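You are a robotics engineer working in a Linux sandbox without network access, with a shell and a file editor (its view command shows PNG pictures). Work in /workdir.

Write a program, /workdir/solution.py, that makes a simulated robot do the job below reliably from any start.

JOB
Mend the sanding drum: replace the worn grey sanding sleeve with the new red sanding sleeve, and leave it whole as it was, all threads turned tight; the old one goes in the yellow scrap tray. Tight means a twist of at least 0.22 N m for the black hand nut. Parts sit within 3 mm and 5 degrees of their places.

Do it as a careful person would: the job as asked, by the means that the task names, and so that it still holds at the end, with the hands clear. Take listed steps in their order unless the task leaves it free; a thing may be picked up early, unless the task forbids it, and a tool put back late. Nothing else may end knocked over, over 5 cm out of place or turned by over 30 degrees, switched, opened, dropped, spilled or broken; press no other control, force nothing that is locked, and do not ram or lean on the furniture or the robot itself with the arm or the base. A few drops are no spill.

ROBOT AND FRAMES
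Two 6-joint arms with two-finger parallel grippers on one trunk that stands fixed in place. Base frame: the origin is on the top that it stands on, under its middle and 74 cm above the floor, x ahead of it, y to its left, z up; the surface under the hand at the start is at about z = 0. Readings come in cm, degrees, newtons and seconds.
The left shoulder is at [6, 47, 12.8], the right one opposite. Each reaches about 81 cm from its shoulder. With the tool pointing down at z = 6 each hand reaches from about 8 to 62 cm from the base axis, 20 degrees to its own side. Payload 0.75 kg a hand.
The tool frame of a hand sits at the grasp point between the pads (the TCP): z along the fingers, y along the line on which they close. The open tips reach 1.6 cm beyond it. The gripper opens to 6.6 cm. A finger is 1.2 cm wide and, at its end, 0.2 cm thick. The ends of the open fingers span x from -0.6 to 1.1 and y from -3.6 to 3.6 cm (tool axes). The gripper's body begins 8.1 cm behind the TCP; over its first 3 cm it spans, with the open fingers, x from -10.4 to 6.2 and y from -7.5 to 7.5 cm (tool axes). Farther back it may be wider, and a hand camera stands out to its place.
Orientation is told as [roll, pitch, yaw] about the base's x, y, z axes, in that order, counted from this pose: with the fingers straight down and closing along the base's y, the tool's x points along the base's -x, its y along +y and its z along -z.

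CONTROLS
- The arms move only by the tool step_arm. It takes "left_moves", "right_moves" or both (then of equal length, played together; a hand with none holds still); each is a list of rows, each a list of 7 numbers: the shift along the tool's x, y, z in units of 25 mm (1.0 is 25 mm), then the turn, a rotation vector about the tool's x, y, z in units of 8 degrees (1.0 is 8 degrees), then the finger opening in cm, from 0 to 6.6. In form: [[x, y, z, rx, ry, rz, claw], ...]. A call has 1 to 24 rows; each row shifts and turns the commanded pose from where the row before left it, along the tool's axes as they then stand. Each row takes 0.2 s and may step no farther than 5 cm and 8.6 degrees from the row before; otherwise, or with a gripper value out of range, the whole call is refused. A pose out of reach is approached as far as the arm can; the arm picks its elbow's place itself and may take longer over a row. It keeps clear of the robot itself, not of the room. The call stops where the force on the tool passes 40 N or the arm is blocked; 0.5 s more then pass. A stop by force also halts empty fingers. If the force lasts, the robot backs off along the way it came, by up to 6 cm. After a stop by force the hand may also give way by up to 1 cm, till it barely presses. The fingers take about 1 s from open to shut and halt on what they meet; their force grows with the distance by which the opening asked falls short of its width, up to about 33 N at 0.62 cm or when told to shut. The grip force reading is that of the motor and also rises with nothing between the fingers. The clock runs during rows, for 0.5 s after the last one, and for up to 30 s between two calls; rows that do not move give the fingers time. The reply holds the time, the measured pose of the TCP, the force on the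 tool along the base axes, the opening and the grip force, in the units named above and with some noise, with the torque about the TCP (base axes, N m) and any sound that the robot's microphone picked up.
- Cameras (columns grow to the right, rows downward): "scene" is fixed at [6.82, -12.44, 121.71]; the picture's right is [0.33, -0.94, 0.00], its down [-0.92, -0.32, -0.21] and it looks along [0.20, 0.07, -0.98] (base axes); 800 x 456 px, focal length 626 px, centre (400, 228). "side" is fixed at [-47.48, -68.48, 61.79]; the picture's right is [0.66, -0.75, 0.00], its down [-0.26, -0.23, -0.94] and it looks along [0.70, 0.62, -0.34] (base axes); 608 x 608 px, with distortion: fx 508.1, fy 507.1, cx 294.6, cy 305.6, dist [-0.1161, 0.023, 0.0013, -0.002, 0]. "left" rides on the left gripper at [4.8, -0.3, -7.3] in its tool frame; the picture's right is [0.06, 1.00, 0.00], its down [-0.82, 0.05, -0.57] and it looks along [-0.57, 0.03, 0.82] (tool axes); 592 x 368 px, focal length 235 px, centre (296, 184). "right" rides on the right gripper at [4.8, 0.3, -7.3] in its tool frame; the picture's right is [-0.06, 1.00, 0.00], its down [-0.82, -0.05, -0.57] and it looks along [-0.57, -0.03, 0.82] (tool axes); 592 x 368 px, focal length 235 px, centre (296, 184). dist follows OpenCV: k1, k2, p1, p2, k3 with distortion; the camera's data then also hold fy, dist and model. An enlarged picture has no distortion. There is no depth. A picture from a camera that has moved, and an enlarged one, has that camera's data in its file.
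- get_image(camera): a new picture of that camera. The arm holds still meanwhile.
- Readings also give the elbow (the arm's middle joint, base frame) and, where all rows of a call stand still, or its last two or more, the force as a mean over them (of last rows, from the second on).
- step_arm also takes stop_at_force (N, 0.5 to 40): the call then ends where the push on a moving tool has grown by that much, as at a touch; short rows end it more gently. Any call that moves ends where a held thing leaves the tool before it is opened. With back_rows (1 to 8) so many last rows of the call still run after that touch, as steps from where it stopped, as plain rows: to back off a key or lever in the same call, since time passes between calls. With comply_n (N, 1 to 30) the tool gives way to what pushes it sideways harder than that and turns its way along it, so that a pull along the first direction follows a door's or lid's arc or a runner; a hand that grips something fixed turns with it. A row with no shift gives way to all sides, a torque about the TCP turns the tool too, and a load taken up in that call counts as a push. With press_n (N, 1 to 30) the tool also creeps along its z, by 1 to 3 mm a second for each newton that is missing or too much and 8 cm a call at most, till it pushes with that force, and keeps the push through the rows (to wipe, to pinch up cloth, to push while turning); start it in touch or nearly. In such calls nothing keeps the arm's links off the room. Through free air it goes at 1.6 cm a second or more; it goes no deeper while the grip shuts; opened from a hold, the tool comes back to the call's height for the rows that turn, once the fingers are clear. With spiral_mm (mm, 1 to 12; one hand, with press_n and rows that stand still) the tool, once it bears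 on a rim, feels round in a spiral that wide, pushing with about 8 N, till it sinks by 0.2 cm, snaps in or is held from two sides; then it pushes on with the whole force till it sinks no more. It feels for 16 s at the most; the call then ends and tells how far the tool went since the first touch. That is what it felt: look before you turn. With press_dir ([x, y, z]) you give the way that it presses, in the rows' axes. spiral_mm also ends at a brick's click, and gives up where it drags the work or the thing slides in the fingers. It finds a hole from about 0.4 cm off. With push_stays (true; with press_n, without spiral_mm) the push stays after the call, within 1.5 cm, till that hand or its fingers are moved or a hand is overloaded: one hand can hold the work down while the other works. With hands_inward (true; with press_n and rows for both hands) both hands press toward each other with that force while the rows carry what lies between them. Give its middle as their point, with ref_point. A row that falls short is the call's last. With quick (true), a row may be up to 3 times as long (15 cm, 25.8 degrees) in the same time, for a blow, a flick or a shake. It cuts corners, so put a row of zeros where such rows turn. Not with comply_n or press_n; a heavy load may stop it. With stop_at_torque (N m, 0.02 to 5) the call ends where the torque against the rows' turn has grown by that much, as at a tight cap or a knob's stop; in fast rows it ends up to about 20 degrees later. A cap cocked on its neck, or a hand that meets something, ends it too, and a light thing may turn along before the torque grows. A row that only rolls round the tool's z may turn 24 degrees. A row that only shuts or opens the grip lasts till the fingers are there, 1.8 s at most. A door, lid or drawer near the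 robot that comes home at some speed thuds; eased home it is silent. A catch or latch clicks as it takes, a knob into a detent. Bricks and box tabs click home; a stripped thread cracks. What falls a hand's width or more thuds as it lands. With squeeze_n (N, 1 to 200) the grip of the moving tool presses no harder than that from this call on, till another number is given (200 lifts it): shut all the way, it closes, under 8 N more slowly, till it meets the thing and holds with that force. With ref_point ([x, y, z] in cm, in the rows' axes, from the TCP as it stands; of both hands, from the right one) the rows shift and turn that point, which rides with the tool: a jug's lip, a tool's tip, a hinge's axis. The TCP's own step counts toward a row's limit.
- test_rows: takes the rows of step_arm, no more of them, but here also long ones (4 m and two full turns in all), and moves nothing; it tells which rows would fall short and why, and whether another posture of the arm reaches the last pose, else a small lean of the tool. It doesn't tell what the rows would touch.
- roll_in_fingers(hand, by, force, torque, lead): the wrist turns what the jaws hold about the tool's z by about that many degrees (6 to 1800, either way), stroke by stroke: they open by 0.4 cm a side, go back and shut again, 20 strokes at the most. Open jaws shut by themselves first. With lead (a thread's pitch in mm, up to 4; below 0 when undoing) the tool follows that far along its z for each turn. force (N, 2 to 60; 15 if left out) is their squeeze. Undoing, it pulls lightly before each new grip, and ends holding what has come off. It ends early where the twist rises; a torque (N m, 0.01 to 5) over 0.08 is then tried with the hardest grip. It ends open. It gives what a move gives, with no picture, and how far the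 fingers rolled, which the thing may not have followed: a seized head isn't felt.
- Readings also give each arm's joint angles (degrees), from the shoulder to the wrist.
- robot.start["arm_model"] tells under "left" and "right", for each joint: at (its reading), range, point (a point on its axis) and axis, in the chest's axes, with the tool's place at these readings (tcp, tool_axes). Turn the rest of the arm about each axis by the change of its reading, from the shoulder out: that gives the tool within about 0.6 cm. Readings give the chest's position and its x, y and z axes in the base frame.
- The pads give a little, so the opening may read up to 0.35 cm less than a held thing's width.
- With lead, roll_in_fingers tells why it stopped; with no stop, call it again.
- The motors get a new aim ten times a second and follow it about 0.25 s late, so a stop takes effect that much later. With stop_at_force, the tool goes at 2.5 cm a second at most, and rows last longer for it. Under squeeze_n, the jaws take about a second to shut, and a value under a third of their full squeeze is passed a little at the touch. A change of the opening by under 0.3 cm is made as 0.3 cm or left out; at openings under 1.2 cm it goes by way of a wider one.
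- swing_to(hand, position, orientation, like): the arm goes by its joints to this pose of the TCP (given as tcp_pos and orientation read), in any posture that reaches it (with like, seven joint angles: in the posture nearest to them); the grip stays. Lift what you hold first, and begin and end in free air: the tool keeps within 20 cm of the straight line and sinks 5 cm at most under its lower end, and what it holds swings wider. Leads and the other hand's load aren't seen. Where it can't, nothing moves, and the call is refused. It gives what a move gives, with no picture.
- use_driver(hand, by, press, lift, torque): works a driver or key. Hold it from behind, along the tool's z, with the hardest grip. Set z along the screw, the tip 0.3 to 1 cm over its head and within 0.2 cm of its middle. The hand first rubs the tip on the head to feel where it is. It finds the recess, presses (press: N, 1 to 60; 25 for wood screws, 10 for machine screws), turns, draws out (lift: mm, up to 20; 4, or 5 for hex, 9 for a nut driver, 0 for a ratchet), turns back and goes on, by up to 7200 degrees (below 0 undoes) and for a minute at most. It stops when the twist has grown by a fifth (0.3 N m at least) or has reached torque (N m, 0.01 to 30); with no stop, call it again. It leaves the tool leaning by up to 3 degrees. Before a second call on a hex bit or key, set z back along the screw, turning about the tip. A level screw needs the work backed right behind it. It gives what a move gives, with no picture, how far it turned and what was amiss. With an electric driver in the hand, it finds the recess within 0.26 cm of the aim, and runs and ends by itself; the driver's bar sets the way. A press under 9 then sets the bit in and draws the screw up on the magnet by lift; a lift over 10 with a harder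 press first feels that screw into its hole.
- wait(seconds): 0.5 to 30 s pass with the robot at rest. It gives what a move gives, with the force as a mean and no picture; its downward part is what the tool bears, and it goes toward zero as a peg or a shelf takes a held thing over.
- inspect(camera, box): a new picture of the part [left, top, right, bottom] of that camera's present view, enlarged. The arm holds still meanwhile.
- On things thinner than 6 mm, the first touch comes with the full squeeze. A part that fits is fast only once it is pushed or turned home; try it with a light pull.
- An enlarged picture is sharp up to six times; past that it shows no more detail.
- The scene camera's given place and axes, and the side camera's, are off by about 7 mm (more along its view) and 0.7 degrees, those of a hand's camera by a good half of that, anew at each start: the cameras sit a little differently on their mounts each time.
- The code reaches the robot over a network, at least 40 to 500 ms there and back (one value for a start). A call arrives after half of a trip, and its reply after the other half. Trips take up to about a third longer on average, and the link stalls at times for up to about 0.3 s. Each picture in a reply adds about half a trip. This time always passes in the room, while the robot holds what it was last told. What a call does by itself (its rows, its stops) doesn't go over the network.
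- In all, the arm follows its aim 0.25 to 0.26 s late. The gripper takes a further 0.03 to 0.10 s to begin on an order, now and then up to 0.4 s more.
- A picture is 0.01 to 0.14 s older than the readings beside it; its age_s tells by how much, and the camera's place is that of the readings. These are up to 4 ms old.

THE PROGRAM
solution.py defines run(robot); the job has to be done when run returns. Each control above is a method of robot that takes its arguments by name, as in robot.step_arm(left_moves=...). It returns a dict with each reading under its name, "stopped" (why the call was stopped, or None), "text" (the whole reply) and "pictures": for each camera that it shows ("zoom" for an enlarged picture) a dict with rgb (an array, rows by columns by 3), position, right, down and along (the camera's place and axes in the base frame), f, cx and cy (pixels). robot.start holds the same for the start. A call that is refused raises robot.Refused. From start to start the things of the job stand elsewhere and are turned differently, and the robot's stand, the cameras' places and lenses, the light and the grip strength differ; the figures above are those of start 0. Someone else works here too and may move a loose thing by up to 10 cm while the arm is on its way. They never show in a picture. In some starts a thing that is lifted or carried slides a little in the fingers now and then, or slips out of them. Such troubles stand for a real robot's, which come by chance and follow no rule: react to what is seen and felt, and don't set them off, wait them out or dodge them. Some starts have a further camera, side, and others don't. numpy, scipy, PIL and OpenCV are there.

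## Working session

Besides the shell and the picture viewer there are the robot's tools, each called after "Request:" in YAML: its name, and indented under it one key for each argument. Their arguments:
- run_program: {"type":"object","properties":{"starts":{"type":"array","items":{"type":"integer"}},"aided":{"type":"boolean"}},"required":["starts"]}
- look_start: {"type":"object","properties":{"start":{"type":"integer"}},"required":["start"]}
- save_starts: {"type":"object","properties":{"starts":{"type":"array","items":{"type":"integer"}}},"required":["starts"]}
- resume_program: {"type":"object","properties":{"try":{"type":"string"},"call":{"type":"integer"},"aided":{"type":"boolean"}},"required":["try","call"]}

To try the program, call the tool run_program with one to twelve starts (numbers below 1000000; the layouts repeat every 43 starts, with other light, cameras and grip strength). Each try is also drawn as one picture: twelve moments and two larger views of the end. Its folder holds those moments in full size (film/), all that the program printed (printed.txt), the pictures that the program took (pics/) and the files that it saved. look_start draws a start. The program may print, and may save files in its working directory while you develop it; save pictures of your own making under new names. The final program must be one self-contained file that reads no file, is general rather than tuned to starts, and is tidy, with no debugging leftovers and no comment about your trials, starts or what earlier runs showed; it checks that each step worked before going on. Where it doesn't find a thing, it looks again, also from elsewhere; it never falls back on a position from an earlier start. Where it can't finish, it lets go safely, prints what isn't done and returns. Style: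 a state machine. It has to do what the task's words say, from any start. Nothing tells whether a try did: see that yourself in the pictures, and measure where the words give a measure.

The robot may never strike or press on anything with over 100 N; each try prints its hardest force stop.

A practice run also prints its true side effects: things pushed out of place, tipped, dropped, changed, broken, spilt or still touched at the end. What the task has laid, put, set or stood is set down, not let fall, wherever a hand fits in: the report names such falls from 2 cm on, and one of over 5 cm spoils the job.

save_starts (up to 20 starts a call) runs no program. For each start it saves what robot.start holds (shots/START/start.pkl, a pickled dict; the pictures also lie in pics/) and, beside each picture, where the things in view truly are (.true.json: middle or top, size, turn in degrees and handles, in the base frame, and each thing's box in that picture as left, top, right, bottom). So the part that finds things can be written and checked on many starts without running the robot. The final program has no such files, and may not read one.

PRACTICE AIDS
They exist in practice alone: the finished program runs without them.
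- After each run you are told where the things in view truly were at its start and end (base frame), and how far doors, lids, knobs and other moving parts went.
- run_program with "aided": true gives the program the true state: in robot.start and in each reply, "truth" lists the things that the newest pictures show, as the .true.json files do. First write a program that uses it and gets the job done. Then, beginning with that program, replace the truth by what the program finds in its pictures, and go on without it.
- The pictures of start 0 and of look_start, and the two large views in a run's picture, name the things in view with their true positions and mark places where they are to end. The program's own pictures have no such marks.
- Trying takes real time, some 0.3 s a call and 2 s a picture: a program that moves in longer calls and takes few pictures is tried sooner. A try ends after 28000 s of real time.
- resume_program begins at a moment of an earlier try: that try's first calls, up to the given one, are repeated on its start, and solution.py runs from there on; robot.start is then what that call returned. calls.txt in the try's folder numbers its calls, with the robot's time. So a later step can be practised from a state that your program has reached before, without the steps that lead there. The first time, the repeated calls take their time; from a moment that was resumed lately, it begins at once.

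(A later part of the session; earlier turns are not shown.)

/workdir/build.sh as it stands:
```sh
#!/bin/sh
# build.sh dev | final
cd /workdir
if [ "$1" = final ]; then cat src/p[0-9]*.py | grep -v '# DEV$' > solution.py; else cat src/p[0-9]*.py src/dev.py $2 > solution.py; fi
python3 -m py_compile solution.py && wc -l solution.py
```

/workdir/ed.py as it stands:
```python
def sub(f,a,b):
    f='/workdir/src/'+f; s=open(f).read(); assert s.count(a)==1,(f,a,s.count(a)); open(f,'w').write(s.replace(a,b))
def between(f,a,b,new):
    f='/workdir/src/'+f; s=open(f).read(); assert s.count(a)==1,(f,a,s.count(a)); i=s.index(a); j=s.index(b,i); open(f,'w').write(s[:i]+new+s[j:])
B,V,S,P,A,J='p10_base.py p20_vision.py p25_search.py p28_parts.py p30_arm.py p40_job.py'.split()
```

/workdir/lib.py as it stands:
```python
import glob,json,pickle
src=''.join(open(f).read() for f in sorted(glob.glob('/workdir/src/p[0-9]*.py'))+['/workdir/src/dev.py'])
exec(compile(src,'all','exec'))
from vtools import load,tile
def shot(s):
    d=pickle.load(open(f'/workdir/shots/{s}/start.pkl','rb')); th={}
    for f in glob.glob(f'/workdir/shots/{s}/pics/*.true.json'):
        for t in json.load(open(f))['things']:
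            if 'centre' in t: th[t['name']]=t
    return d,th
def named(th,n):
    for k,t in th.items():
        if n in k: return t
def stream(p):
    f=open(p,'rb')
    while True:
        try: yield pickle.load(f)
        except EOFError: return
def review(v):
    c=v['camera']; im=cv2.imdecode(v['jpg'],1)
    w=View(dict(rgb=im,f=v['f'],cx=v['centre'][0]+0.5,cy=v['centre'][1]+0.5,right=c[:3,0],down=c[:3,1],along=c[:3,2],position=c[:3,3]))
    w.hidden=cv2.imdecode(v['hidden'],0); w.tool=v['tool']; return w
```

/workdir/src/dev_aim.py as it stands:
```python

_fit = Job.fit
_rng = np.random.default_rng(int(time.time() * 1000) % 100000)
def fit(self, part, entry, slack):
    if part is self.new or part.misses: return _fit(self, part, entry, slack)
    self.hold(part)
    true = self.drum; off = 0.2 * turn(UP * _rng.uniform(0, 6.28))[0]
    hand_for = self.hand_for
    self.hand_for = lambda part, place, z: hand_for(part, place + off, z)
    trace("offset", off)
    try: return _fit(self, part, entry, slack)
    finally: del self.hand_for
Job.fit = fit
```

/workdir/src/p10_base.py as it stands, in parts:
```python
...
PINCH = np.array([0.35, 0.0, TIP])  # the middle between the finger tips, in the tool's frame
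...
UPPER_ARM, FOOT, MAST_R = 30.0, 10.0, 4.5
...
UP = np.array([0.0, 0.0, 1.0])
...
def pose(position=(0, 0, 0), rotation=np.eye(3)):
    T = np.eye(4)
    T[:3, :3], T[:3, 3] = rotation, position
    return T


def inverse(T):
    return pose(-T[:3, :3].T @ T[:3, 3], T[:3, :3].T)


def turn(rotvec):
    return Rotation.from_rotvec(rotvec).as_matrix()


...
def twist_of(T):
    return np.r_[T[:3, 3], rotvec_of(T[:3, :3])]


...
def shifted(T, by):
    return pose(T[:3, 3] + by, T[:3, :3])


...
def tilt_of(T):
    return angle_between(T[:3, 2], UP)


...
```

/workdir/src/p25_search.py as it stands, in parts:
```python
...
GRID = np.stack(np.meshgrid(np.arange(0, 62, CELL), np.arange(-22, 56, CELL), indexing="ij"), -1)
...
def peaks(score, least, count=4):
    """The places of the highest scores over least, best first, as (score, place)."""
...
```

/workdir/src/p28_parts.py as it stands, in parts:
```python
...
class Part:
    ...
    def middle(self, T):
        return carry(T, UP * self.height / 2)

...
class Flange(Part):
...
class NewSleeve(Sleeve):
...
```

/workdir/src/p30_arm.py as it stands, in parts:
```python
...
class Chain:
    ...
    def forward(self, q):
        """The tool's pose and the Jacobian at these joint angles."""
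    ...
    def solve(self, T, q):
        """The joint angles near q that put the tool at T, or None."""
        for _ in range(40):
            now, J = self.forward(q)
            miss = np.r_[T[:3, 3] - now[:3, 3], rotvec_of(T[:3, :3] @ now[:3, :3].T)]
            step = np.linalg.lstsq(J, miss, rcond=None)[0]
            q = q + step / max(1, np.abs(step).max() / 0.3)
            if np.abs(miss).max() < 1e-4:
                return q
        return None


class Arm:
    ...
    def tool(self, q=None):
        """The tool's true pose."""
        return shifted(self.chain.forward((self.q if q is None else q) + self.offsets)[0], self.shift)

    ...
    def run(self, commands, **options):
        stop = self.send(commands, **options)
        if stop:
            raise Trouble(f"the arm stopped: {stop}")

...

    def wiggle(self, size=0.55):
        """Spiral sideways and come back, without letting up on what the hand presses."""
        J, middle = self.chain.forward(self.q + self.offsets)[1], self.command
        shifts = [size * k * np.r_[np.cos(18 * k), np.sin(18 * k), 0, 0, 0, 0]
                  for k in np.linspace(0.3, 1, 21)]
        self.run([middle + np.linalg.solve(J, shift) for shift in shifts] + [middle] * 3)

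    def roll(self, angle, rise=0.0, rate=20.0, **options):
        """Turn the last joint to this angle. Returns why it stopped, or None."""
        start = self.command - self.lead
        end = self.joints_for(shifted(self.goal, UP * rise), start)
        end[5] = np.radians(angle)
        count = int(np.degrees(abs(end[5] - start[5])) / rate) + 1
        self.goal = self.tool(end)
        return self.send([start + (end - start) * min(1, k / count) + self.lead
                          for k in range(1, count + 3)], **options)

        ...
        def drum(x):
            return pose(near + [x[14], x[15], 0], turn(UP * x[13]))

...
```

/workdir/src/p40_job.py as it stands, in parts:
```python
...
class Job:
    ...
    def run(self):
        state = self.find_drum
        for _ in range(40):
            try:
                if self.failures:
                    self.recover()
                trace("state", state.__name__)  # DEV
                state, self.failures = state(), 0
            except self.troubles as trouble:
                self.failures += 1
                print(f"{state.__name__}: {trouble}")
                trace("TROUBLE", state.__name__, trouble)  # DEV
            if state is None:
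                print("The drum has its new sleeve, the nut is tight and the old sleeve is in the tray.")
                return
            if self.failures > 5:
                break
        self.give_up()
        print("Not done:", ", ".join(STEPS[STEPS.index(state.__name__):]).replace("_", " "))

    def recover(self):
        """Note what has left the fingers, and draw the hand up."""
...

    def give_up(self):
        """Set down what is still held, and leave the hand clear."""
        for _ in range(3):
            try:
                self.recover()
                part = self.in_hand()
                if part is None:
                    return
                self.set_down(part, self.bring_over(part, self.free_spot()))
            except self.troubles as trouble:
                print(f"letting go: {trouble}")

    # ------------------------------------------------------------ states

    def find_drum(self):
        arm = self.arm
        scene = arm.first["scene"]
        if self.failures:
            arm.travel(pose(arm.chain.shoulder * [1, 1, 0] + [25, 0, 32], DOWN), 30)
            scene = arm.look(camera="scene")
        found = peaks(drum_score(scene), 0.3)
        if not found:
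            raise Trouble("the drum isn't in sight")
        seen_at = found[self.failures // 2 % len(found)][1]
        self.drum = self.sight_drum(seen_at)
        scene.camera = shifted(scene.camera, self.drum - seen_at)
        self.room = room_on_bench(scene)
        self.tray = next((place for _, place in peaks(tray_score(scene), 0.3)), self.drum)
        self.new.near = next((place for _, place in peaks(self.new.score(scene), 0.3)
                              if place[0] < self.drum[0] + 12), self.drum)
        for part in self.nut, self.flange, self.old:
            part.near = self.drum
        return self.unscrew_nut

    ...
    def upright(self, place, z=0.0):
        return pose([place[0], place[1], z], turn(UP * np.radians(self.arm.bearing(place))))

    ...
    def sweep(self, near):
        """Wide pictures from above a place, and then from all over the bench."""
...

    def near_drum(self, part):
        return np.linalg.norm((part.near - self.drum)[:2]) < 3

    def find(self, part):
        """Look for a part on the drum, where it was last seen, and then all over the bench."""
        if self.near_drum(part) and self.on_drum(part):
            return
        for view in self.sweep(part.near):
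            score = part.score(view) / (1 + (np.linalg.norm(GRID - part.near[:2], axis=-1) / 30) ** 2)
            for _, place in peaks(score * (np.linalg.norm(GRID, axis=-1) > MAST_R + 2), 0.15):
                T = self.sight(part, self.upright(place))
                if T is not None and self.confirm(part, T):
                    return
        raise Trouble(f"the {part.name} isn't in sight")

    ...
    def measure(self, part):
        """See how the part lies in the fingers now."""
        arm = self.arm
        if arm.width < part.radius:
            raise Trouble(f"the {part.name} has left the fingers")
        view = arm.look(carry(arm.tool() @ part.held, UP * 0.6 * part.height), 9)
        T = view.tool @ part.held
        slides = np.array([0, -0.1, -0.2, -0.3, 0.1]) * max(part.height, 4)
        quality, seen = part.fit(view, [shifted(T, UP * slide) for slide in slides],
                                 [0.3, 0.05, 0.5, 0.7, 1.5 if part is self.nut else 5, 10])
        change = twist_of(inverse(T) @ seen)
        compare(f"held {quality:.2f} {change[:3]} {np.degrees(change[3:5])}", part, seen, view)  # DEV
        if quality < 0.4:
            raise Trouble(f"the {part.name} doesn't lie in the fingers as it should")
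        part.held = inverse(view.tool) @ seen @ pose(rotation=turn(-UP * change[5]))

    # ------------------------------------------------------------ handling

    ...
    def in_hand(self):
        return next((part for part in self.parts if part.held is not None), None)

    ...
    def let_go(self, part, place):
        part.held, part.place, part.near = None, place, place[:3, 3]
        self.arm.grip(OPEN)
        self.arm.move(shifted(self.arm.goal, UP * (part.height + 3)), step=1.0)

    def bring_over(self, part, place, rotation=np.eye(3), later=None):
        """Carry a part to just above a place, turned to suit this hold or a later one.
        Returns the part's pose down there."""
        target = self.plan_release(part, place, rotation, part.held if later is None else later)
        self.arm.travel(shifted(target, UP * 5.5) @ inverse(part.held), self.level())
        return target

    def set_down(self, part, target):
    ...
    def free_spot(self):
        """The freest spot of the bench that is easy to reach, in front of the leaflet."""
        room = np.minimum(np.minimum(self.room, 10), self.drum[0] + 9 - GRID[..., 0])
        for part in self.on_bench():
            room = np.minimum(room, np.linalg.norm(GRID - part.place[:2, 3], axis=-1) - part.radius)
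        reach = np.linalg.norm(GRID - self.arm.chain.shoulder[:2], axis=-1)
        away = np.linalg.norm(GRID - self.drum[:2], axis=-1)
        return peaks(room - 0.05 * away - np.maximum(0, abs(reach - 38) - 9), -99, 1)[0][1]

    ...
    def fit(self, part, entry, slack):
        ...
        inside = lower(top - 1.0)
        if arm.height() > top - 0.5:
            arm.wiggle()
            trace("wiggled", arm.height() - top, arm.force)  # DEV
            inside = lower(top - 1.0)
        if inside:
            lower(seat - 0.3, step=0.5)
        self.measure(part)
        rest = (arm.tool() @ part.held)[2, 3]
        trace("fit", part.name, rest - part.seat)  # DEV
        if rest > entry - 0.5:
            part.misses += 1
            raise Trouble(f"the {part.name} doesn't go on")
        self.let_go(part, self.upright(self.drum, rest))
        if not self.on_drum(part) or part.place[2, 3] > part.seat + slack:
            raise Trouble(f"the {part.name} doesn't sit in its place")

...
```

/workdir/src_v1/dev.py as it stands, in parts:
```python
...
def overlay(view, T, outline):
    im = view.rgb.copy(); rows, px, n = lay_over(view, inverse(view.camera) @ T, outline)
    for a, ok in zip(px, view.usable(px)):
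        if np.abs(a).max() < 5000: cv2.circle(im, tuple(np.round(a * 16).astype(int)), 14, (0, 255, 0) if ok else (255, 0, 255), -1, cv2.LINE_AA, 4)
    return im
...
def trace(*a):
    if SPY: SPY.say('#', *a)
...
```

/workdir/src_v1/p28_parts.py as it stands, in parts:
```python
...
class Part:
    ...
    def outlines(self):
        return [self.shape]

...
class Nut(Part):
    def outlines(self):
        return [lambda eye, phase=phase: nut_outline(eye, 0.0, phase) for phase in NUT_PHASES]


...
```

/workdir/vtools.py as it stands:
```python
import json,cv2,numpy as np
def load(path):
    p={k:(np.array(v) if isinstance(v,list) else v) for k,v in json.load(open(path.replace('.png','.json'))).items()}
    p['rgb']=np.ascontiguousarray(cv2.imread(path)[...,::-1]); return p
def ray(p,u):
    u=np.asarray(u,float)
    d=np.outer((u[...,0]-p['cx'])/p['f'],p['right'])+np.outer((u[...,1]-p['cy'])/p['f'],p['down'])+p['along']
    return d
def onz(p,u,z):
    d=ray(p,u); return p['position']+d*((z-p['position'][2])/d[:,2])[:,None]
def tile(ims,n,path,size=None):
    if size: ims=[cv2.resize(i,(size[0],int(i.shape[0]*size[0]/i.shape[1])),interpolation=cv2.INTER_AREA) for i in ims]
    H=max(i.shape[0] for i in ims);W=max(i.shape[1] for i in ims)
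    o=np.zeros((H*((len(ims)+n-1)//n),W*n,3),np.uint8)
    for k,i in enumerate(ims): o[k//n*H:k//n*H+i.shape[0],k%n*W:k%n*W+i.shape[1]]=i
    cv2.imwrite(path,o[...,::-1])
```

```bash
cd /workdir && python3 - <<'E'
from ed import *
sub(J,'''        self.new.near = next((place for _, place in peaks(self.new.score(scene), 0.3)
                              if place[0] < self.drum[0] + 12), self.drum)
''','''        found = peaks(self.new.score(scene) * (self.before_leaflet() > 0), 0.2)
        self.new.near = found[0][1] if found else self.drum
''')
sub(J,'''        for view in self.sweep(part.near):
            score = part.score(view) / (1 + (np.linalg.norm(GRID - part.near[:2], axis=-1) / 30) ** 2)
            for _, place in peaks(score * (np.linalg.norm(GRID, axis=-1) > MAST_R + 2), 0.15):
''','''        likely = 1 / (1 + (np.linalg.norm(GRID - part.near[:2], axis=-1) / 30) ** 2)
        likely *= np.linalg.norm(GRID, axis=-1) > MAST_R + 2
        if self.failures < 2:
            likely *= self.before_leaflet() > 0
        for view in self.sweep(part.near):
            for _, place in peaks(part.score(view) * likely, 0.15):
''')
sub(J,'''    def near_drum(self, part):''','''    def before_leaflet(self):
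        """For every cell, about how far it lies in front of the leaflet behind the drum."""
        return self.drum[0] + 9.5 - GRID[..., 0]

    def near_drum(self, part):''')
sub(J,'self.drum[0] + 9 - GRID[..., 0])','self.before_leaflet() - 0.5)')
between(J,'        slides = np.array([0, -0.1','        change = twist_of(inverse(T) @ seen)','''        slides = np.array([0, -0.1, -0.2, -0.3, 0.1]) * max(part.height, 4)
        guesses = [shifted(T, UP * slide) for slide in slides]
        slack = [0.3, 0.05, 0.5, 0.7, 1.5 if part is self.nut else 5, 10]
        quality, seen = part.fit(view, guesses, slack)
        if quality < 0.6:
            pinch = view.tool @ pose(PINCH - UP * 0.5)
            guesses = [pinch @ pose(rotation=turn([0, angle, 0])) @ inverse(pinch) @ guess
                       for angle in np.radians(np.arange(-40, 41, 8)) for guess in guesses]
            quality, seen = part.fit(view, guesses, slack)
''')
sub(J,'''                if self.failures:
                    self.recover()
''','''                if self.failures:
                    self.recover()
                if self.failures == 3:
                    self.put_aside()
''')
sub(J,'self.failures > 5','self.failures > 7')
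between(J,'    def give_up(self):','    # ------------------------------------------------------------ states','''    def put_aside(self):
        """Set down what is held, if anything, so that it can be taken afresh."""
        part = self.in_hand()
        if part is not None:
            self.set_down(part, self.bring_over(part, self.free_spot()))

    def give_up(self):
        """Set down what is still held, and leave the hand clear."""
        for _ in range(3):
            try:
                self.recover()
                self.put_aside()
                self.recover()
                return
            except self.troubles as trouble:
                print(f"letting go: {trouble}")

''')
sub(J,'for _ in range(40):','for _ in range(60):')
E
cat > t_piv.py <<'E'
from lib import *
P=Flange(); prev=None
for v in stream('runs/028_start139/views.pkl'):
    if v['tag'].startswith('held') and v['part']=='flange':
        w=review(v)
        if float(v['tag'].split()[1])>0.6: held=inverse(w.tool)@v['T']; continue
        T=w.tool@held; slides = np.array([0, -0.1, -0.2, -0.3, 0.1]) * 4
        pinch = w.tool @ pose(PINCH - UP * 0.5)
        g=[pinch @ pose(rotation=turn([0, a, 0])) @ inverse(pinch) @ shifted(T,UP*s) for a in np.radians(np.arange(-40, 41, 8)) for s in slides]
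        q,S=P.fit(w,g,[0.3,0.05,0.5,0.7,5,10]); print(round(q,2),P.middle(S),round(tilt_of(S)),named(v['truth'],'flange')['centre'],named(v['truth'],'flange')['tilt'])
E
python3 t_piv.py; sed -n '/state fit_flange/,/TROUBLE/p' runs/028_start139/trace.txt | grep -E '^# (creep|offset|wig)' | tail -22 | sed 's/# creep //' | tr '\n' ' '
```

```text
0.79 [41.59 15.18 14.61] 19 [40.9, 14.7, 14.5] 19
0.89 [41.55 15.75 17.22] 20 [40.8, 15.2, 17.2] 20
0.85 [41.73 15.47 17.92] 18 [41.0, 14.9, 17.9] 18
0.88 [41.78 15.22 19.01] 17 [41.1, 14.7, 19.0] 17
0.85 [41.65 15.05 19.28] 17 [40.9, 14.5, 19.2] 17
0.83 [41.66 15.12 18.31] 18 [41.0, 14.6, 18.2] 17
17.41/3/0.5 17.27/3/0.4 17.10/3/0.3 16.86/3/0.3 16.86/1/0.3 16.69/2/0.7 16.64/3/0.5 16.44/6/0.0 16.44/6/0.5 16.44/6/0.3 16.43/8/0.4 16.43/8/0.5 16.43/8/0.4 16.42/15/0.4 # wiggled -0.22958107560859276 [ 6.98 -6.42 15.96] 15.59/2/2.3 15.39/15/2.4 # offset [-0.19  0.05  0.  ] # offset [0.06 0.19 0.  ] # offset [ 0.07 -0.19  0.  ] # offset [ 0.11 -0.17  0.  ] # offset [0.03 0.2  0.  ] 
```

```bash
cd /workdir && python3 - <<'E'
from ed import *
between(A,'    def wiggle(self','    def roll(self, angle','''    def wiggle(self, size=0.5):
        """Spiral sideways and come back, bearing lightly on what the hand has met."""
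        J = self.chain.forward(self.q + self.offsets)[1]
        middle = self.command + np.linalg.solve(J, np.r_[UP * np.clip((self.force[2] - 9) / 35, 0, 0.2), 0, 0, 0])
        shifts = [size * k * np.r_[np.cos(18 * k), np.sin(18 * k), 0, 0, 0, 0]
                  for k in np.linspace(0.3, 1, 21)]
        self.run([middle + np.linalg.solve(J, shift) for shift in shifts] + [middle] * 3)

''')
sub(A,'''        middle = self.command + np.linalg.solve(J, np.r_[UP * np.clip((self.force[2] - 9) / 35, 0, 0.2), 0, 0, 0])
''','''        relief = np.clip((self.force[2] - 9) / 35, 0, 0.2)
        middle = self.command + np.linalg.solve(J, [0, 0, relief, 0, 0, 0])
''')
between(J,'        rest = (arm.tool() @ part.held)[2, 3]','            part.misses += 1','''        rest = arm.tool() @ part.held
        trace("fit", part.name, rest[2, 3] - part.seat)  # DEV
        if rest[2, 3] > entry - 0.5 or tilt_of(rest) > 9:
''')
sub(J,'self.let_go(part, self.upright(self.drum, rest))','self.let_go(part, self.upright(self.drum, rest[2, 3]))')
E
./build.sh dev src/dev_aim.py
```

```text
1614 solution.py
```

Request:
run_program:
  starts: [139,141,142,143,144,145,146,147,148,149,150,151]
  aided: true

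```text
start 139: the program ran to its end; ended at 705 s after 433 calls; force stops 0; side effects: none; picture: runs/029_start139/film.png
truly, at the start (base frame, cm): new red sanding sleeve middle [37.0, 1.2, 3.8], turned 77.0 degrees; aluminium drum flange middle [40.8, 14.7, 12.7], turned -90.0 degrees; black hand nut middle [40.8, 14.7, 15.0], turned -90.0 degrees; worn grey sanding sleeve middle [40.8, 14.7, 8.4], turned -90.0 degrees; yellow scrap tray top [29.8, 32.6, 0.4], turned -84.0 degrees; yellow scrap tray middle [29.8, 32.6, 1.8], turned -84.0 degrees; cork backing block middle [31.8, -21.8, 1.5], turned -90.0 degrees; leaflet middle [61.4, 21.4, 13.3], turned -95.0 degrees; leaflet middle [64.2, -44.8, 13.3], turned -90.0 degrees
truly, at the end (base frame, cm): new red sanding sleeve middle [40.9, 14.7, 8.3], turned 91.0 degrees; aluminium drum flange middle [40.8, 14.7, 12.7], turned -81.0 degrees; black hand nut middle [40.8, 14.7, 14.9], turned 146.0 degrees; worn grey sanding sleeve middle [30.0, 32.6, 4.2], turned -77.0 degrees; yellow scrap tray top [29.8, 32.6, 0.4], turned -84.0 degrees; yellow scrap tray middle [29.8, 32.6, 1.8], turned -84.0 degrees; cork backing block middle [31.8, -21.8, 1.5], turned -90.0 degrees; leaflet middle [64.2, -44.8, 13.3], turned -90.0 degrees; leaflet middle [61.4, 21.4, 13.3], turned -95.0 degrees
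The drum has its new sleeve, the nut is tight and the old sleeve is in the tray.

start 141: the program ran to its end; ended at 700 s after 426 calls; force stops 0; side effects: none; picture: runs/029_start141/film.png
truly, at the start (base frame, cm): new red sanding sleeve middle [35.0, 4.5, 3.8], turned -74.0 degrees; aluminium drum flange middle [30.8, 14.7, 12.7], turned -90.0 degrees; black hand nut middle [30.8, 14.7, 15.0], turned -90.0 degrees; worn grey sanding sleeve middle [30.8, 14.7, 8.4], turned -90.0 degrees; yellow scrap tray top [15.0, 27.8, 0.4], turned -88.0 degrees; leaflet middle [54.2, -44.8, 13.3], turned -90.0 degrees; leaflet middle [54.6, 31.4, 13.3], turned -91.0 degrees; yellow scrap tray middle [15.0, 27.8, 1.8], turned -88.0 degrees; cork backing block middle [21.8, -21.8, 1.5], turned -90.0 degrees; turned cherry bowl middle [34.8, -16.3, 2.8], turned -90.0 degrees
truly, at the end (base frame, cm): new red sanding sleeve middle [30.7, 14.6, 8.3], turned -70.0 degrees; aluminium drum flange middle [30.8, 14.8, 12.7], turned -89.0 degrees; black hand nut middle [30.8, 14.7, 14.9], turned 154.0 degrees; worn grey sanding sleeve middle [15.9, 25.6, 4.2], turned -107.0 degrees; yellow scrap tray top [15.0, 27.8, 0.4], turned -88.0 degrees; yellow scrap tray middle [15.0, 27.8, 1.8], turned -88.0 degrees; leaflet middle [54.2, -44.8, 13.3], turned -90.0 degrees; cork backing block middle [21.8, -21.8, 1.5], turned -90.0 degrees; turned cherry bowl middle [34.8, -16.3, 2.8], turned -90.0 degrees; leaflet middle [54.6, 31.4, 13.3], turned -91.0 degrees
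The drum has its new sleeve, the nut is tight and the old sleeve is in the tray.

start 142: the program ran to its end; ended at 981 s after 508 calls; force stops 0; side effects: none; picture: runs/029_start142/film.png
truly, at the start (base frame, cm): new red sanding sleeve middle [21.0, 6.3, 3.8], turned 161.0 degrees; aluminium drum flange middle [30.8, 14.7, 12.7], turned -90.0 degrees; black hand nut middle [30.8, 14.7, 15.0], turned -90.0 degrees; worn grey sanding sleeve middle [30.8, 14.7, 8.4], turned -90.0 degrees; yellow scrap tray top [19.1, 28.6, 0.4], turned -63.0 degrees; leaflet middle [49.7, 26.8, 13.3], turned -85.0 degrees; leaflet middle [54.2, -44.8, 13.3], turned -90.0 degrees; yellow scrap tray middle [19.1, 28.6, 1.8], turned -63.0 degrees; cork backing block middle [21.8, -21.8, 1.5], turned -90.0 degrees; turned cherry bowl middle [34.8, -16.3, 2.8], turned -90.0 degrees
truly, at the end (base frame, cm): new red sanding sleeve middle [30.9, 14.8, 8.3], turned 177.0 degrees; aluminium drum flange middle [30.8, 14.8, 12.7], turned 90.0 degrees; black hand nut middle [30.8, 14.7, 14.9], turned 146.0 degrees; worn grey sanding sleeve middle [20.0, 27.7, 4.2], turned -92.0 degrees; yellow scrap tray top [19.1, 28.6, 0.4], turned -63.0 degrees; yellow scrap tray middle [19.1, 28.6, 1.8], turned -63.0 degrees; leaflet middle [54.2, -44.8, 13.3], turned -90.0 degrees; leaflet middle [49.7, 26.8, 13.3], turned -85.0 degrees; cork backing block middle [21.8, -21.8, 1.5], turned -90.0 degrees; turned cherry bowl middle [34.8, -16.3, 2.8], turned -90.0 degrees
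The drum has its new sleeve, the nut is tight and the old sleeve is in the tray.

start 143: the program ran to its end; ended at 757 s after 408 calls; force stops 0; side effects: none; picture: runs/029_start143/film.png
truly, at the start (base frame, cm): new red sanding sleeve middle [36.5, 3.1, 3.8], turned 96.0 degrees; aluminium drum flange middle [35.8, 14.7, 12.7], turned -90.0 degrees; black hand nut middle [35.8, 14.7, 15.0], turned -90.0 degrees; worn grey sanding sleeve middle [35.8, 14.7, 8.4], turned -90.0 degrees; yellow scrap tray top [24.9, 31.5, 0.4], turned -103.0 degrees; yellow scrap tray middle [24.9, 31.5, 1.8], turned -103.0 degrees; leaflet middle [59.2, -44.8, 13.3], turned -90.0 degrees; leaflet middle [54.4, 16.0, 13.3], turned -83.0 degrees; cork backing block middle [26.8, -21.8, 1.5], turned -90.0 degrees; turned cherry bowl middle [39.8, -16.3, 2.8], turned -90.0 degrees
truly, at the end (base frame, cm): new red sanding sleeve middle [35.8, 14.7, 8.3], turned 104.0 degrees; aluminium drum flange middle [35.8, 14.6, 12.7], turned -85.0 degrees; black hand nut middle [35.8, 14.7, 14.9], turned 155.0 degrees; worn grey sanding sleeve middle [25.1, 31.4, 4.2], turned -82.0 degrees; yellow scrap tray top [25.0, 31.5, 0.4], turned -104.0 degrees; yellow scrap tray middle [25.0, 31.5, 1.8], turned -104.0 degrees; leaflet middle [59.2, -44.8, 13.3], turned -90.0 degrees; leaflet middle [54.4, 16.0, 13.3], turned -83.0 degrees; cork backing block middle [26.8, -21.8, 1.5], turned -90.0 degrees; turned cherry bowl middle [39.8, -16.3, 2.8], turned -90.0 degrees
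The drum has its new sleeve, the nut is tight and the old sleeve is in the tray.

start 144: the program ran to its end; ended at 767 s after 431 calls; force stops 0; side effects: none; picture: runs/029_start144/film.png
truly, at the start (base frame, cm): new red sanding sleeve middle [21.7, 0.9, 3.8], turned 160.0 degrees; aluminium drum flange middle [40.8, 14.7, 12.7], turned -90.0 degrees; black hand nut middle [40.8, 14.7, 15.0], turned -90.0 degrees; worn grey sanding sleeve middle [40.8, 14.7, 8.4], turned -90.0 degrees; yellow scrap tray top [38.1, 29.8, 0.4], turned -72.0 degrees; yellow scrap tray middle [38.1, 29.8, 1.8], turned -72.0 degrees; cork backing block middle [31.8, -21.8, 1.5], turned -90.0 degrees; leaflet middle [64.2, -44.8, 13.3], turned -90.0 degrees; leaflet middle [59.6, 16.3, 13.3], turned -90.0 degrees
truly, at the end (base frame, cm): new red sanding sleeve middle [40.7, 14.7, 8.3], turned -173.0 degrees; aluminium drum flange middle [40.8, 14.6, 12.7], turned -89.0 degrees; black hand nut middle [40.8, 14.7, 14.9], turned 136.0 degrees; worn grey sanding sleeve middle [37.9, 29.8, 4.2], turned -75.0 degrees; yellow scrap tray middle [38.1, 29.8, 1.8], turned -72.0 degrees; leaflet middle [59.6, 16.3, 13.3], turned -90.0 degrees; cork backing block middle [31.8, -21.8, 1.5], turned -90.0 degrees; leaflet middle [64.2, -44.8, 13.3], turned -90.0 degrees
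The drum has its new sleeve, the nut is tight and the old sleeve is in the tray.

start 145: the program ran to its end; ended at 746 s after 455 calls; force stops 0; side effects: none; picture: runs/029_start145/film.png
truly, at the start (base frame, cm): new red sanding sleeve middle [16.5, 7.5, 3.8], turned -155.0 degrees; aluminium drum flange middle [30.8, 14.7, 12.7], turned -90.0 degrees; black hand nut middle [30.8, 14.7, 15.0], turned -90.0 degrees; worn grey sanding sleeve middle [30.8, 14.7, 8.4], turned -90.0 degrees; yellow scrap tray top [17.7, 27.7, 0.4], turned -104.0 degrees; leaflet middle [47.4, 27.3, 13.3], turned -87.0 degrees; leaflet middle [54.2, -44.8, 13.3], turned -90.0 degrees; yellow scrap tray middle [17.7, 27.7, 1.8], turned -104.0 degrees; cork backing block middle [21.8, -21.8, 1.5], turned -90.0 degrees; turned cherry bowl middle [34.8, -16.3, 2.8], turned -90.0 degrees
truly, at the end (base frame, cm): new red sanding sleeve middle [30.9, 14.6, 8.4], turned -67.0 degrees; aluminium drum flange middle [30.7, 14.7, 12.7], turned -25.0 degrees; black hand nut middle [30.8, 14.7, 14.9], turned 142.0 degrees; worn grey sanding sleeve middle [18.6, 26.9, 4.2], turned -103.0 degrees; yellow scrap tray top [17.7, 27.7, 0.4], turned -104.0 degrees; yellow scrap tray middle [17.7, 27.7, 1.8], turned -104.0 degrees; leaflet middle [54.2, -44.8, 13.3], turned -90.0 degrees; leaflet middle [47.4, 27.3, 13.3], turned -87.0 degrees; cork backing block middle [21.8, -21.8, 1.5], turned -90.0 degrees; turned cherry bowl middle [34.8, -16.3, 2.8], turned -90.0 degrees
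fit_new_sleeve: the new sleeve isn't as it was
The drum has its new sleeve, the nut is tight and the old sleeve is in the tray.

start 146: the program ran to its end; ended at 842 s after 413 calls; force stops 0; side effects: none; picture: runs/029_start146/film.png
truly, at the start (base frame, cm): new red sanding sleeve middle [13.9, 10.4, 3.8], turned 15.0 degrees; aluminium drum flange middle [30.8, 19.7, 12.7], turned -90.0 degrees; black hand nut middle [30.8, 19.7, 15.0], turned -90.0 degrees; worn grey sanding sleeve middle [30.8, 19.7, 8.4], turned -90.0 degrees; yellow scrap tray top [22.7, 34.9, 0.4], turned -69.0 degrees; yellow scrap tray middle [22.7, 34.9, 1.8], turned -69.0 degrees; leaflet middle [54.2, -39.8, 13.3], turned -90.0 degrees; leaflet middle [50.5, 22.7, 13.3], turned -94.0 degrees; cork backing block middle [21.8, -16.8, 1.5], turned -90.0 degrees
truly, at the end (base frame, cm): new red sanding sleeve middle [30.8, 19.6, 8.3], turned 49.0 degrees; aluminium drum flange middle [30.7, 19.6, 12.7], turned 94.0 degrees; black hand nut middle [30.8, 19.7, 14.9], turned 148.0 degrees; worn grey sanding sleeve middle [24.3, 33.6, 4.2], turned -80.0 degrees; yellow scrap tray top [22.7, 34.9, 0.4], turned -69.0 degrees; yellow scrap tray middle [22.7, 34.9, 1.8], turned -69.0 degrees; leaflet middle [50.5, 22.7, 13.3], turned -94.0 degrees; leaflet middle [54.2, -39.8, 13.3], turned -90.0 degrees; cork backing block middle [21.8, -16.8, 1.5], turned -90.0 degrees
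The drum has its new sleeve, the nut is tight and the old sleeve is in the tray.

start 147: the program ran to its end; ended at 726 s after 418 calls; force stops 0; side effects: none; picture: runs/029_start147/film.png
truly, at the start (base frame, cm): new red sanding sleeve middle [23.3, 2.0, 3.8], turned 50.0 degrees; aluminium drum flange middle [30.8, 14.7, 12.7], turned -90.0 degrees; black hand nut middle [30.8, 14.7, 15.0], turned -90.0 degrees; worn grey sanding sleeve middle [30.8, 14.7, 8.4], turned -90.0 degrees; yellow scrap tray top [32.8, 29.0, 0.4], turned -101.0 degrees; leaflet middle [54.2, -44.8, 13.3], turned -90.0 degrees; yellow scrap tray middle [32.8, 29.0, 1.8], turned -101.0 degrees; leaflet middle [52.8, 21.2, 13.3], turned -88.0 degrees; cork backing block middle [21.8, -21.8, 1.5], turned -90.0 degrees; turned cherry bowl middle [34.8, -16.3, 2.8], turned -90.0 degrees
truly, at the end (base frame, cm): new red sanding sleeve middle [30.8, 14.7, 8.3], turned 63.0 degrees; aluminium drum flange middle [30.8, 14.7, 12.7], turned -94.0 degrees; black hand nut middle [30.8, 14.7, 14.9], turned 86.0 degrees; worn grey sanding sleeve middle [32.7, 29.0, 4.2], turned -73.0 degrees; yellow scrap tray top [32.8, 29.0, 0.4], turned -101.0 degrees; yellow scrap tray middle [32.8, 29.0, 1.8], turned -101.0 degrees; leaflet middle [54.2, -44.8, 13.3], turned -90.0 degrees; leaflet middle [52.8, 21.2, 13.3], turned -88.0 degrees; cork backing block middle [21.8, -21.8, 1.5], turned -90.0 degrees; turned cherry bowl middle [34.8, -16.3, 2.8], turned -90.0 degrees
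The drum has its new sleeve, the nut is tight and the old sleeve is in the tray.

start 148: the program ran to its end; ended at 719 s after 444 calls; force stops 0; side effects: none; picture: runs/029_start148/film.png
truly, at the start (base frame, cm): new red sanding sleeve middle [24.5, 2.0, 3.8], turned 16.0 degrees; aluminium drum flange middle [35.8, 14.7, 12.7], turned -90.0 degrees; black hand nut middle [35.8, 14.7, 15.0], turned -90.0 degrees; worn grey sanding sleeve middle [35.8, 14.7, 8.4], turned -90.0 degrees; yellow scrap tray top [28.8, 34.5, 0.4], turned -111.0 degrees; yellow scrap tray middle [28.8, 34.5, 1.8], turned -111.0 degrees; leaflet middle [59.2, -44.8, 13.3], turned -90.0 degrees; cork backing block middle [26.8, -21.8, 1.5], turned -90.0 degrees; turned cherry bowl middle [39.8, -16.3, 2.8], turned -90.0 degrees
truly, at the end (base frame, cm): new red sanding sleeve middle [35.8, 14.8, 8.4], turned 35.0 degrees; aluminium drum flange middle [35.8, 14.8, 12.7], turned -88.0 degrees; black hand nut middle [35.8, 14.7, 14.9], turned 158.0 degrees; worn grey sanding sleeve middle [29.1, 34.5, 4.2], turned -71.0 degrees; yellow scrap tray top [28.8, 34.5, 0.4], turned -111.0 degrees; yellow scrap tray middle [28.8, 34.5, 1.8], turned -111.0 degrees; leaflet middle [59.2, -44.8, 13.3], turned -90.0 degrees; leaflet middle [51.7, 15.2, 13.3], turned -88.0 degrees; cork backing block middle [26.8, -21.8, 1.5], turned -90.0 degrees; turned cherry bowl middle [39.8, -16.3, 2.8], turned -90.0 degrees
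The drum has its new sleeve, the nut is tight and the old sleeve is in the tray.

start 149: the program ran to its end; ended at 906 s after 521 calls; force stops 0; side effects: none; picture: runs/029_start149/film.png
truly, at the start (base frame, cm): new red sanding sleeve middle [17.0, -3.4, 3.8], turned -61.0 degrees; aluminium drum flange middle [30.8, 14.7, 12.7], turned -90.0 degrees; black hand nut middle [30.8, 14.7, 15.0], turned -90.0 degrees; worn grey sanding sleeve middle [30.8, 14.7, 8.4], turned -90.0 degrees; yellow scrap tray top [26.3, 34.5, 0.4], turned -66.0 degrees; leaflet middle [49.8, 28.6, 13.3], turned -85.0 degrees; leaflet middle [54.2, -44.8, 13.3], turned -90.0 degrees; yellow scrap tray middle [26.3, 34.5, 1.8], turned -66.0 degrees; cork backing block middle [21.8, -21.8, 1.5], turned -90.0 degrees; turned cherry bowl middle [34.8, -16.3, 2.8], turned -90.0 degrees
truly, at the end (base frame, cm): new red sanding sleeve middle [31.0, 14.7, 8.3], turned -37.0 degrees; aluminium drum flange middle [30.9, 14.7, 12.7], turned -1.0 degrees; black hand nut middle [30.8, 14.7, 14.9], turned 148.0 degrees; worn grey sanding sleeve middle [26.8, 34.4, 4.2], turned -69.0 degrees; yellow scrap tray top [26.3, 34.5, 0.4], turned -66.0 degrees; yellow scrap tray middle [26.3, 34.5, 1.8], turned -66.0 degrees; leaflet middle [49.8, 28.6, 13.3], turned -85.0 degrees; leaflet middle [54.2, -44.8, 13.3], turned -90.0 degrees; cork backing block middle [21.8, -21.8, 1.5], turned -90.0 degrees; turned cherry bowl middle [34.8, -16.3, 2.8], turned -90.0 degrees
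fit_new_sleeve: the new sleeve doesn't sit in its place
fit_flange: the flange doesn't go on
The drum has its new sleeve, the nut is tight and the old sleeve is in the tray.

start 150: the program ran to its end; ended at 1485 s after 695 calls; force stops 0; side effects: none; picture: runs/029_start150/film.png
truly, at the start (base frame, cm): new red sanding sleeve middle [25.9, 5.9, 3.8], turned 69.0 degrees; aluminium drum flange middle [30.8, 19.7, 12.7], turned -90.0 degrees; black hand nut middle [30.8, 19.7, 15.0], turned -90.0 degrees; worn grey sanding sleeve middle [30.8, 19.7, 8.4], turned -90.0 degrees; yellow scrap tray top [23.7, 35.7, 0.4], turned -87.0 degrees; leaflet middle [50.9, 36.1, 13.3], turned -89.0 degrees; yellow scrap tray middle [23.7, 35.7, 1.8], turned -87.0 degrees; leaflet middle [54.2, -39.8, 13.3], turned -90.0 degrees; cork backing block middle [21.8, -16.8, 1.5], turned -90.0 degrees
truly, at the end (base frame, cm): rubber drum core middle [30.8, 19.7, 8.4], turned -91.0 degrees; new red sanding sleeve middle [30.9, 19.8, 8.4], turned 86.0 degrees; aluminium drum flange middle [30.9, 19.8, 14.7], turned -19.0 degrees; black hand nut middle [16.8, 19.2, 1.7], turned 165.0 degrees; worn grey sanding sleeve middle [25.7, 34.7, 4.2], turned -75.0 degrees; yellow scrap tray top [23.7, 35.7, 0.4], turned -87.0 degrees; leaflet middle [50.9, 36.1, 13.3], turned -89.0 degrees; leaflet middle [54.2, -39.8, 13.3], turned -90.0 degrees; yellow scrap tray middle [23.7, 35.7, 1.8], turned -87.0 degrees; cork backing block middle [21.8, -16.8, 1.5], turned -90.0 degrees
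fit_flange: the flange isn't as it was
fit_flange: the flange doesn't sit in its place
fit_flange: the flange isn't in sight
fit_flange: the flange isn't in sight
fit_flange: the flange isn't in sight
fit_flange: the flange isn't in sight
fit_flange: the flange isn't in sight
fit_flange: the flange isn't in sight
Not done: fit flange, fit nut, screw nut down, tighten nut, inspect work

start 151: the program ran to its end; ended at 745 s after 443 calls; force stops 0; side effects: none; picture: runs/029_start151/film.png
truly, at the start (base frame, cm): new red sanding sleeve middle [28.3, 5.2, 3.8], turned -79.0 degrees; aluminium drum flange middle [30.8, 14.7, 12.7], turned -90.0 degrees; black hand nut middle [30.8, 14.7, 15.0], turned -90.0 degrees; worn grey sanding sleeve middle [30.8, 14.7, 8.4], turned -90.0 degrees; yellow scrap tray top [18.0, 26.5, 0.4], turned -73.0 degrees; yellow scrap tray middle [18.0, 26.5, 1.8], turned -73.0 degrees; leaflet middle [54.2, -44.8, 13.3], turned -90.0 degrees; leaflet middle [53.3, 19.9, 13.3], turned -92.0 degrees; cork backing block middle [21.8, -21.8, 1.5], turned -90.0 degrees; turned cherry bowl middle [34.8, -16.3, 2.8], turned -90.0 degrees
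truly, at the end (base frame, cm): new red sanding sleeve middle [30.9, 14.7, 8.3], turned -68.0 degrees; aluminium drum flange middle [30.9, 14.7, 12.7], turned 90.0 degrees; black hand nut middle [30.8, 14.7, 14.9], turned 145.0 degrees; worn grey sanding sleeve middle [18.7, 26.2, 4.2], turned -97.0 degrees; yellow scrap tray top [18.0, 26.5, 0.4], turned -73.0 degrees; yellow scrap tray middle [18.0, 26.5, 1.8], turned -73.0 degrees; leaflet middle [54.2, -44.8, 13.3], turned -90.0 degrees; leaflet middle [53.3, 19.9, 13.3], turned -92.0 degrees; cork backing block middle [21.8, -21.8, 1.5], turned -90.0 degrees; turned cherry bowl middle [34.8, -16.3, 2.8], turned -90.0 degrees
The drum has its new sleeve, the nut is tight and the old sleeve is in the tray.
```

```bash
cd /workdir && python3 stats.py 029 | cut -c1-200 | head -12; show(){ sed -n "/state $2/,/state $3/p" runs/$1/trace.txt | grep -E '^#' | cut -c1-130 | sed 's/# creep //' | awk '/^[0-9]/{a[++n]=$0;next}{for(i=(n>7?n-6:1);i<=n;i++)printf "%s ",a[i]; n=0; print}'; }; echo == 150; show 029_start150 fit_flange XXX | grep -v '^# sight 0.[0-3]' | sed -n 4,20p;  echo == 149; show 029_start149 fit_new fit_flange | grep -v '^# sight' | sed -n 2,14p; python3 - <<'E'
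from lib import *
ims=[]
for d,name,P in (('029_start150','flange',Flange()),('029_start149','new sleeve',NewSleeve())):
    vs=[v for v in stream(f'runs/{d}/views.pkl') if v.get('part')==name and v['tag'].startswith(('held','on drum'))]
    k=[i for i,v in enumerate(vs) if v['tag'].startswith('on drum') and i>0][0]
    ims+=[overlay(review(v),v['T'],P.outlines[0]) for v in vs[k-2:k+2]]
tile(ims,4,'viz/a.png',(460,0))
E
```

```text
139 
141 slide flange -0.31 0deg
142 !322 "left hand out of reach, approached as far as the arm can: row 1 (row 1: the arm can't take that pose from this posture; short by 0.0 cm and 3.0 degre
143 
144 
145 TROUBLE fit_new_sleeve the new sleeve isn't as it was; slide new sleeve -0.3 0deg
146 
147 
148 
149 TROUBLE fit_new_sleeve the new sleeve doesn't sit in its place; slide new sleeve -0.35 -0deg; TROUBLE fit_flange the flange doesn't go on
150 slide worn sleeve -0.28 2deg; TROUBLE fit_flange the flange isn't as it was; TROUBLE fit_flange the flange doesn't sit in its place; TROUBLE fit_flange the flange isn't in sight; TROUBLE fit_flang
151 
== 150
# state fit_flange
# sight 0.93 flange [11.   -0.99  0.68] 0.0 | true [10.0, -0.8, 0.6] 0 
# sight 0.92 flange [10.96 -0.89  0.67] 0.0 | true [10.0, -0.8, 0.6] 0 
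# plan flange 2.2 2.3 [  70.   28.  100.   48.   52. -102.]
# sight 0.82 flange [10.63 -0.96  0.79] 0.0 | true [10.0, -0.8, 0.6] 0 
2.91/4/0.8 2.59/3/0.7 2.40/4/0.8 2.22/4/0.2 # held 0.92 [ 0.02 -0.05  0.03] [ 0.27 -0.67] flange [10.59 -0.38  2.63] 2.0 | true [10.0, -0.3, 2.4] 3 
# offset [0.02 0.2  0.  ]
# held 0.97 [ 0.05 -0.02 -0.  ] [-0.14  0.4 ] flange [31.45 20.19 18.72] 1.0 | true [30.8, 19.9, 18.6] 1 
# held 0.94 [-0. -0. -0.] [-0.07  0.06] flange [31.57 20.26 16.62] 0.0 | true [30.9, 20.0, 16.6] 0 
17.48/4/0.8 17.11/4/0.5 16.93/5/0.3 16.74/5/1.6 16.72/10/0.8 16.72/10/1.7 16.71/16/1.8 # wiggled -1.0636293713089895 [ 2.3  -5.59 -1.37]
15.51/3/2.8 15.34/5/2.6 15.14/4/2.5 15.01/7/2.5 14.58/7/2.6 14.17/7/2.7 14.11/14/2.6 # held 0.84 [-0.02 -0.    0.02] [0.1  0.78] flange [31.44 19.97 12.74] 0.0 | true [30.8, 19.8, 12.7] 0 
# fit flange 0.038896991611776954
# on drum 0.23 flange [31.53 20.08 14.06] 0.0 | true [30.9, 19.8, 14.7] 24 
# TROUBLE fit_flange the flange doesn't sit in its place
# state fit_flange
# on drum 0.24 flange [31.54 20.06 14.42] 0.0 | true [30.9, 19.8, 14.7] 24 
# sight 0.45 flange [58.46 13.83  2.47] 94.0 | true [30.9, 19.8, 14.7] 24 
== 149
# plan new sleeve 0.0 2.8 [78. 37. 67.  1. 75. -3.]
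6.49/4/0.1 6.19/4/0.3 5.82/3/0.2 5.71/3/1.0 # held 0.86 [-0.07 -0.07  0.02] [ 0.09 -0.59] new sleeve [16.76 -3.14  5.92] 2.0 | true [17.0, -3.0, 5.8] 2 
# held 0.84 [-0.01 -0.01  0.01] [-0.1   0.09] new sleeve [30.59 14.09 20.69] 1.0 | true [30.8, 14.0, 20.7] 2 
# held 0.79 [ 0.   -0.01 -0.  ] [-0.12  0.02] new sleeve [30.71 14.7  17.2 ] 0.0 | true [30.9, 14.7, 17.1] 0 
12.76/5/0.4 12.23/5/0.3 11.72/5/0.3 11.18/4/0.5 10.76/6/0.4 10.23/6/0.6 10.09/14/0.3 # held 0.90 [-0.02 -0.    0.01] [0.02 0.24] new sleeve [30.71 14.61  8.34] 0.0 | true [30.9, 14.7, 8.4] 0 
# fit new sleeve -0.008707970128155829
# on drum 0.77 new sleeve [30.68 14.78  8.7 ] 0.0 | true [30.9, 14.7, 8.4] 0 
# TROUBLE fit_new_sleeve the new sleeve doesn't sit in its place
# state fit_new_sleeve
# plan new sleeve 0.0 7.5 [53. 13. 97.  1. 69. -3.]
14.72/-6/0.1 15.45/-6/0.5 15.94/-6/0.1 16.55/-6/0.5 17.16/-6/0.1 17.76/-6/0.2 18.05/-6/0.5 # held 0.76 [ 0.   -0.05 -0.35] [ 0.28 -0.15] new sleeve [30.66 14.65 16.11] 1.0 | true [30.8, 14.6, 16.1] 0 
# held 0.89 [ 0.02 -0.03 -0.  ] [-0.24 -0.15] new sleeve [30.58 14.66 21.88] 1.0 | true [30.7, 14.6, 21.9] 1 
# held 0.87 [ 0.01 -0.02 -0.01] [-0.17 -0.08] new sleeve [30.67 14.74 17.04] 0.0 | true [30.9, 14.7, 17.0] 0 
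```

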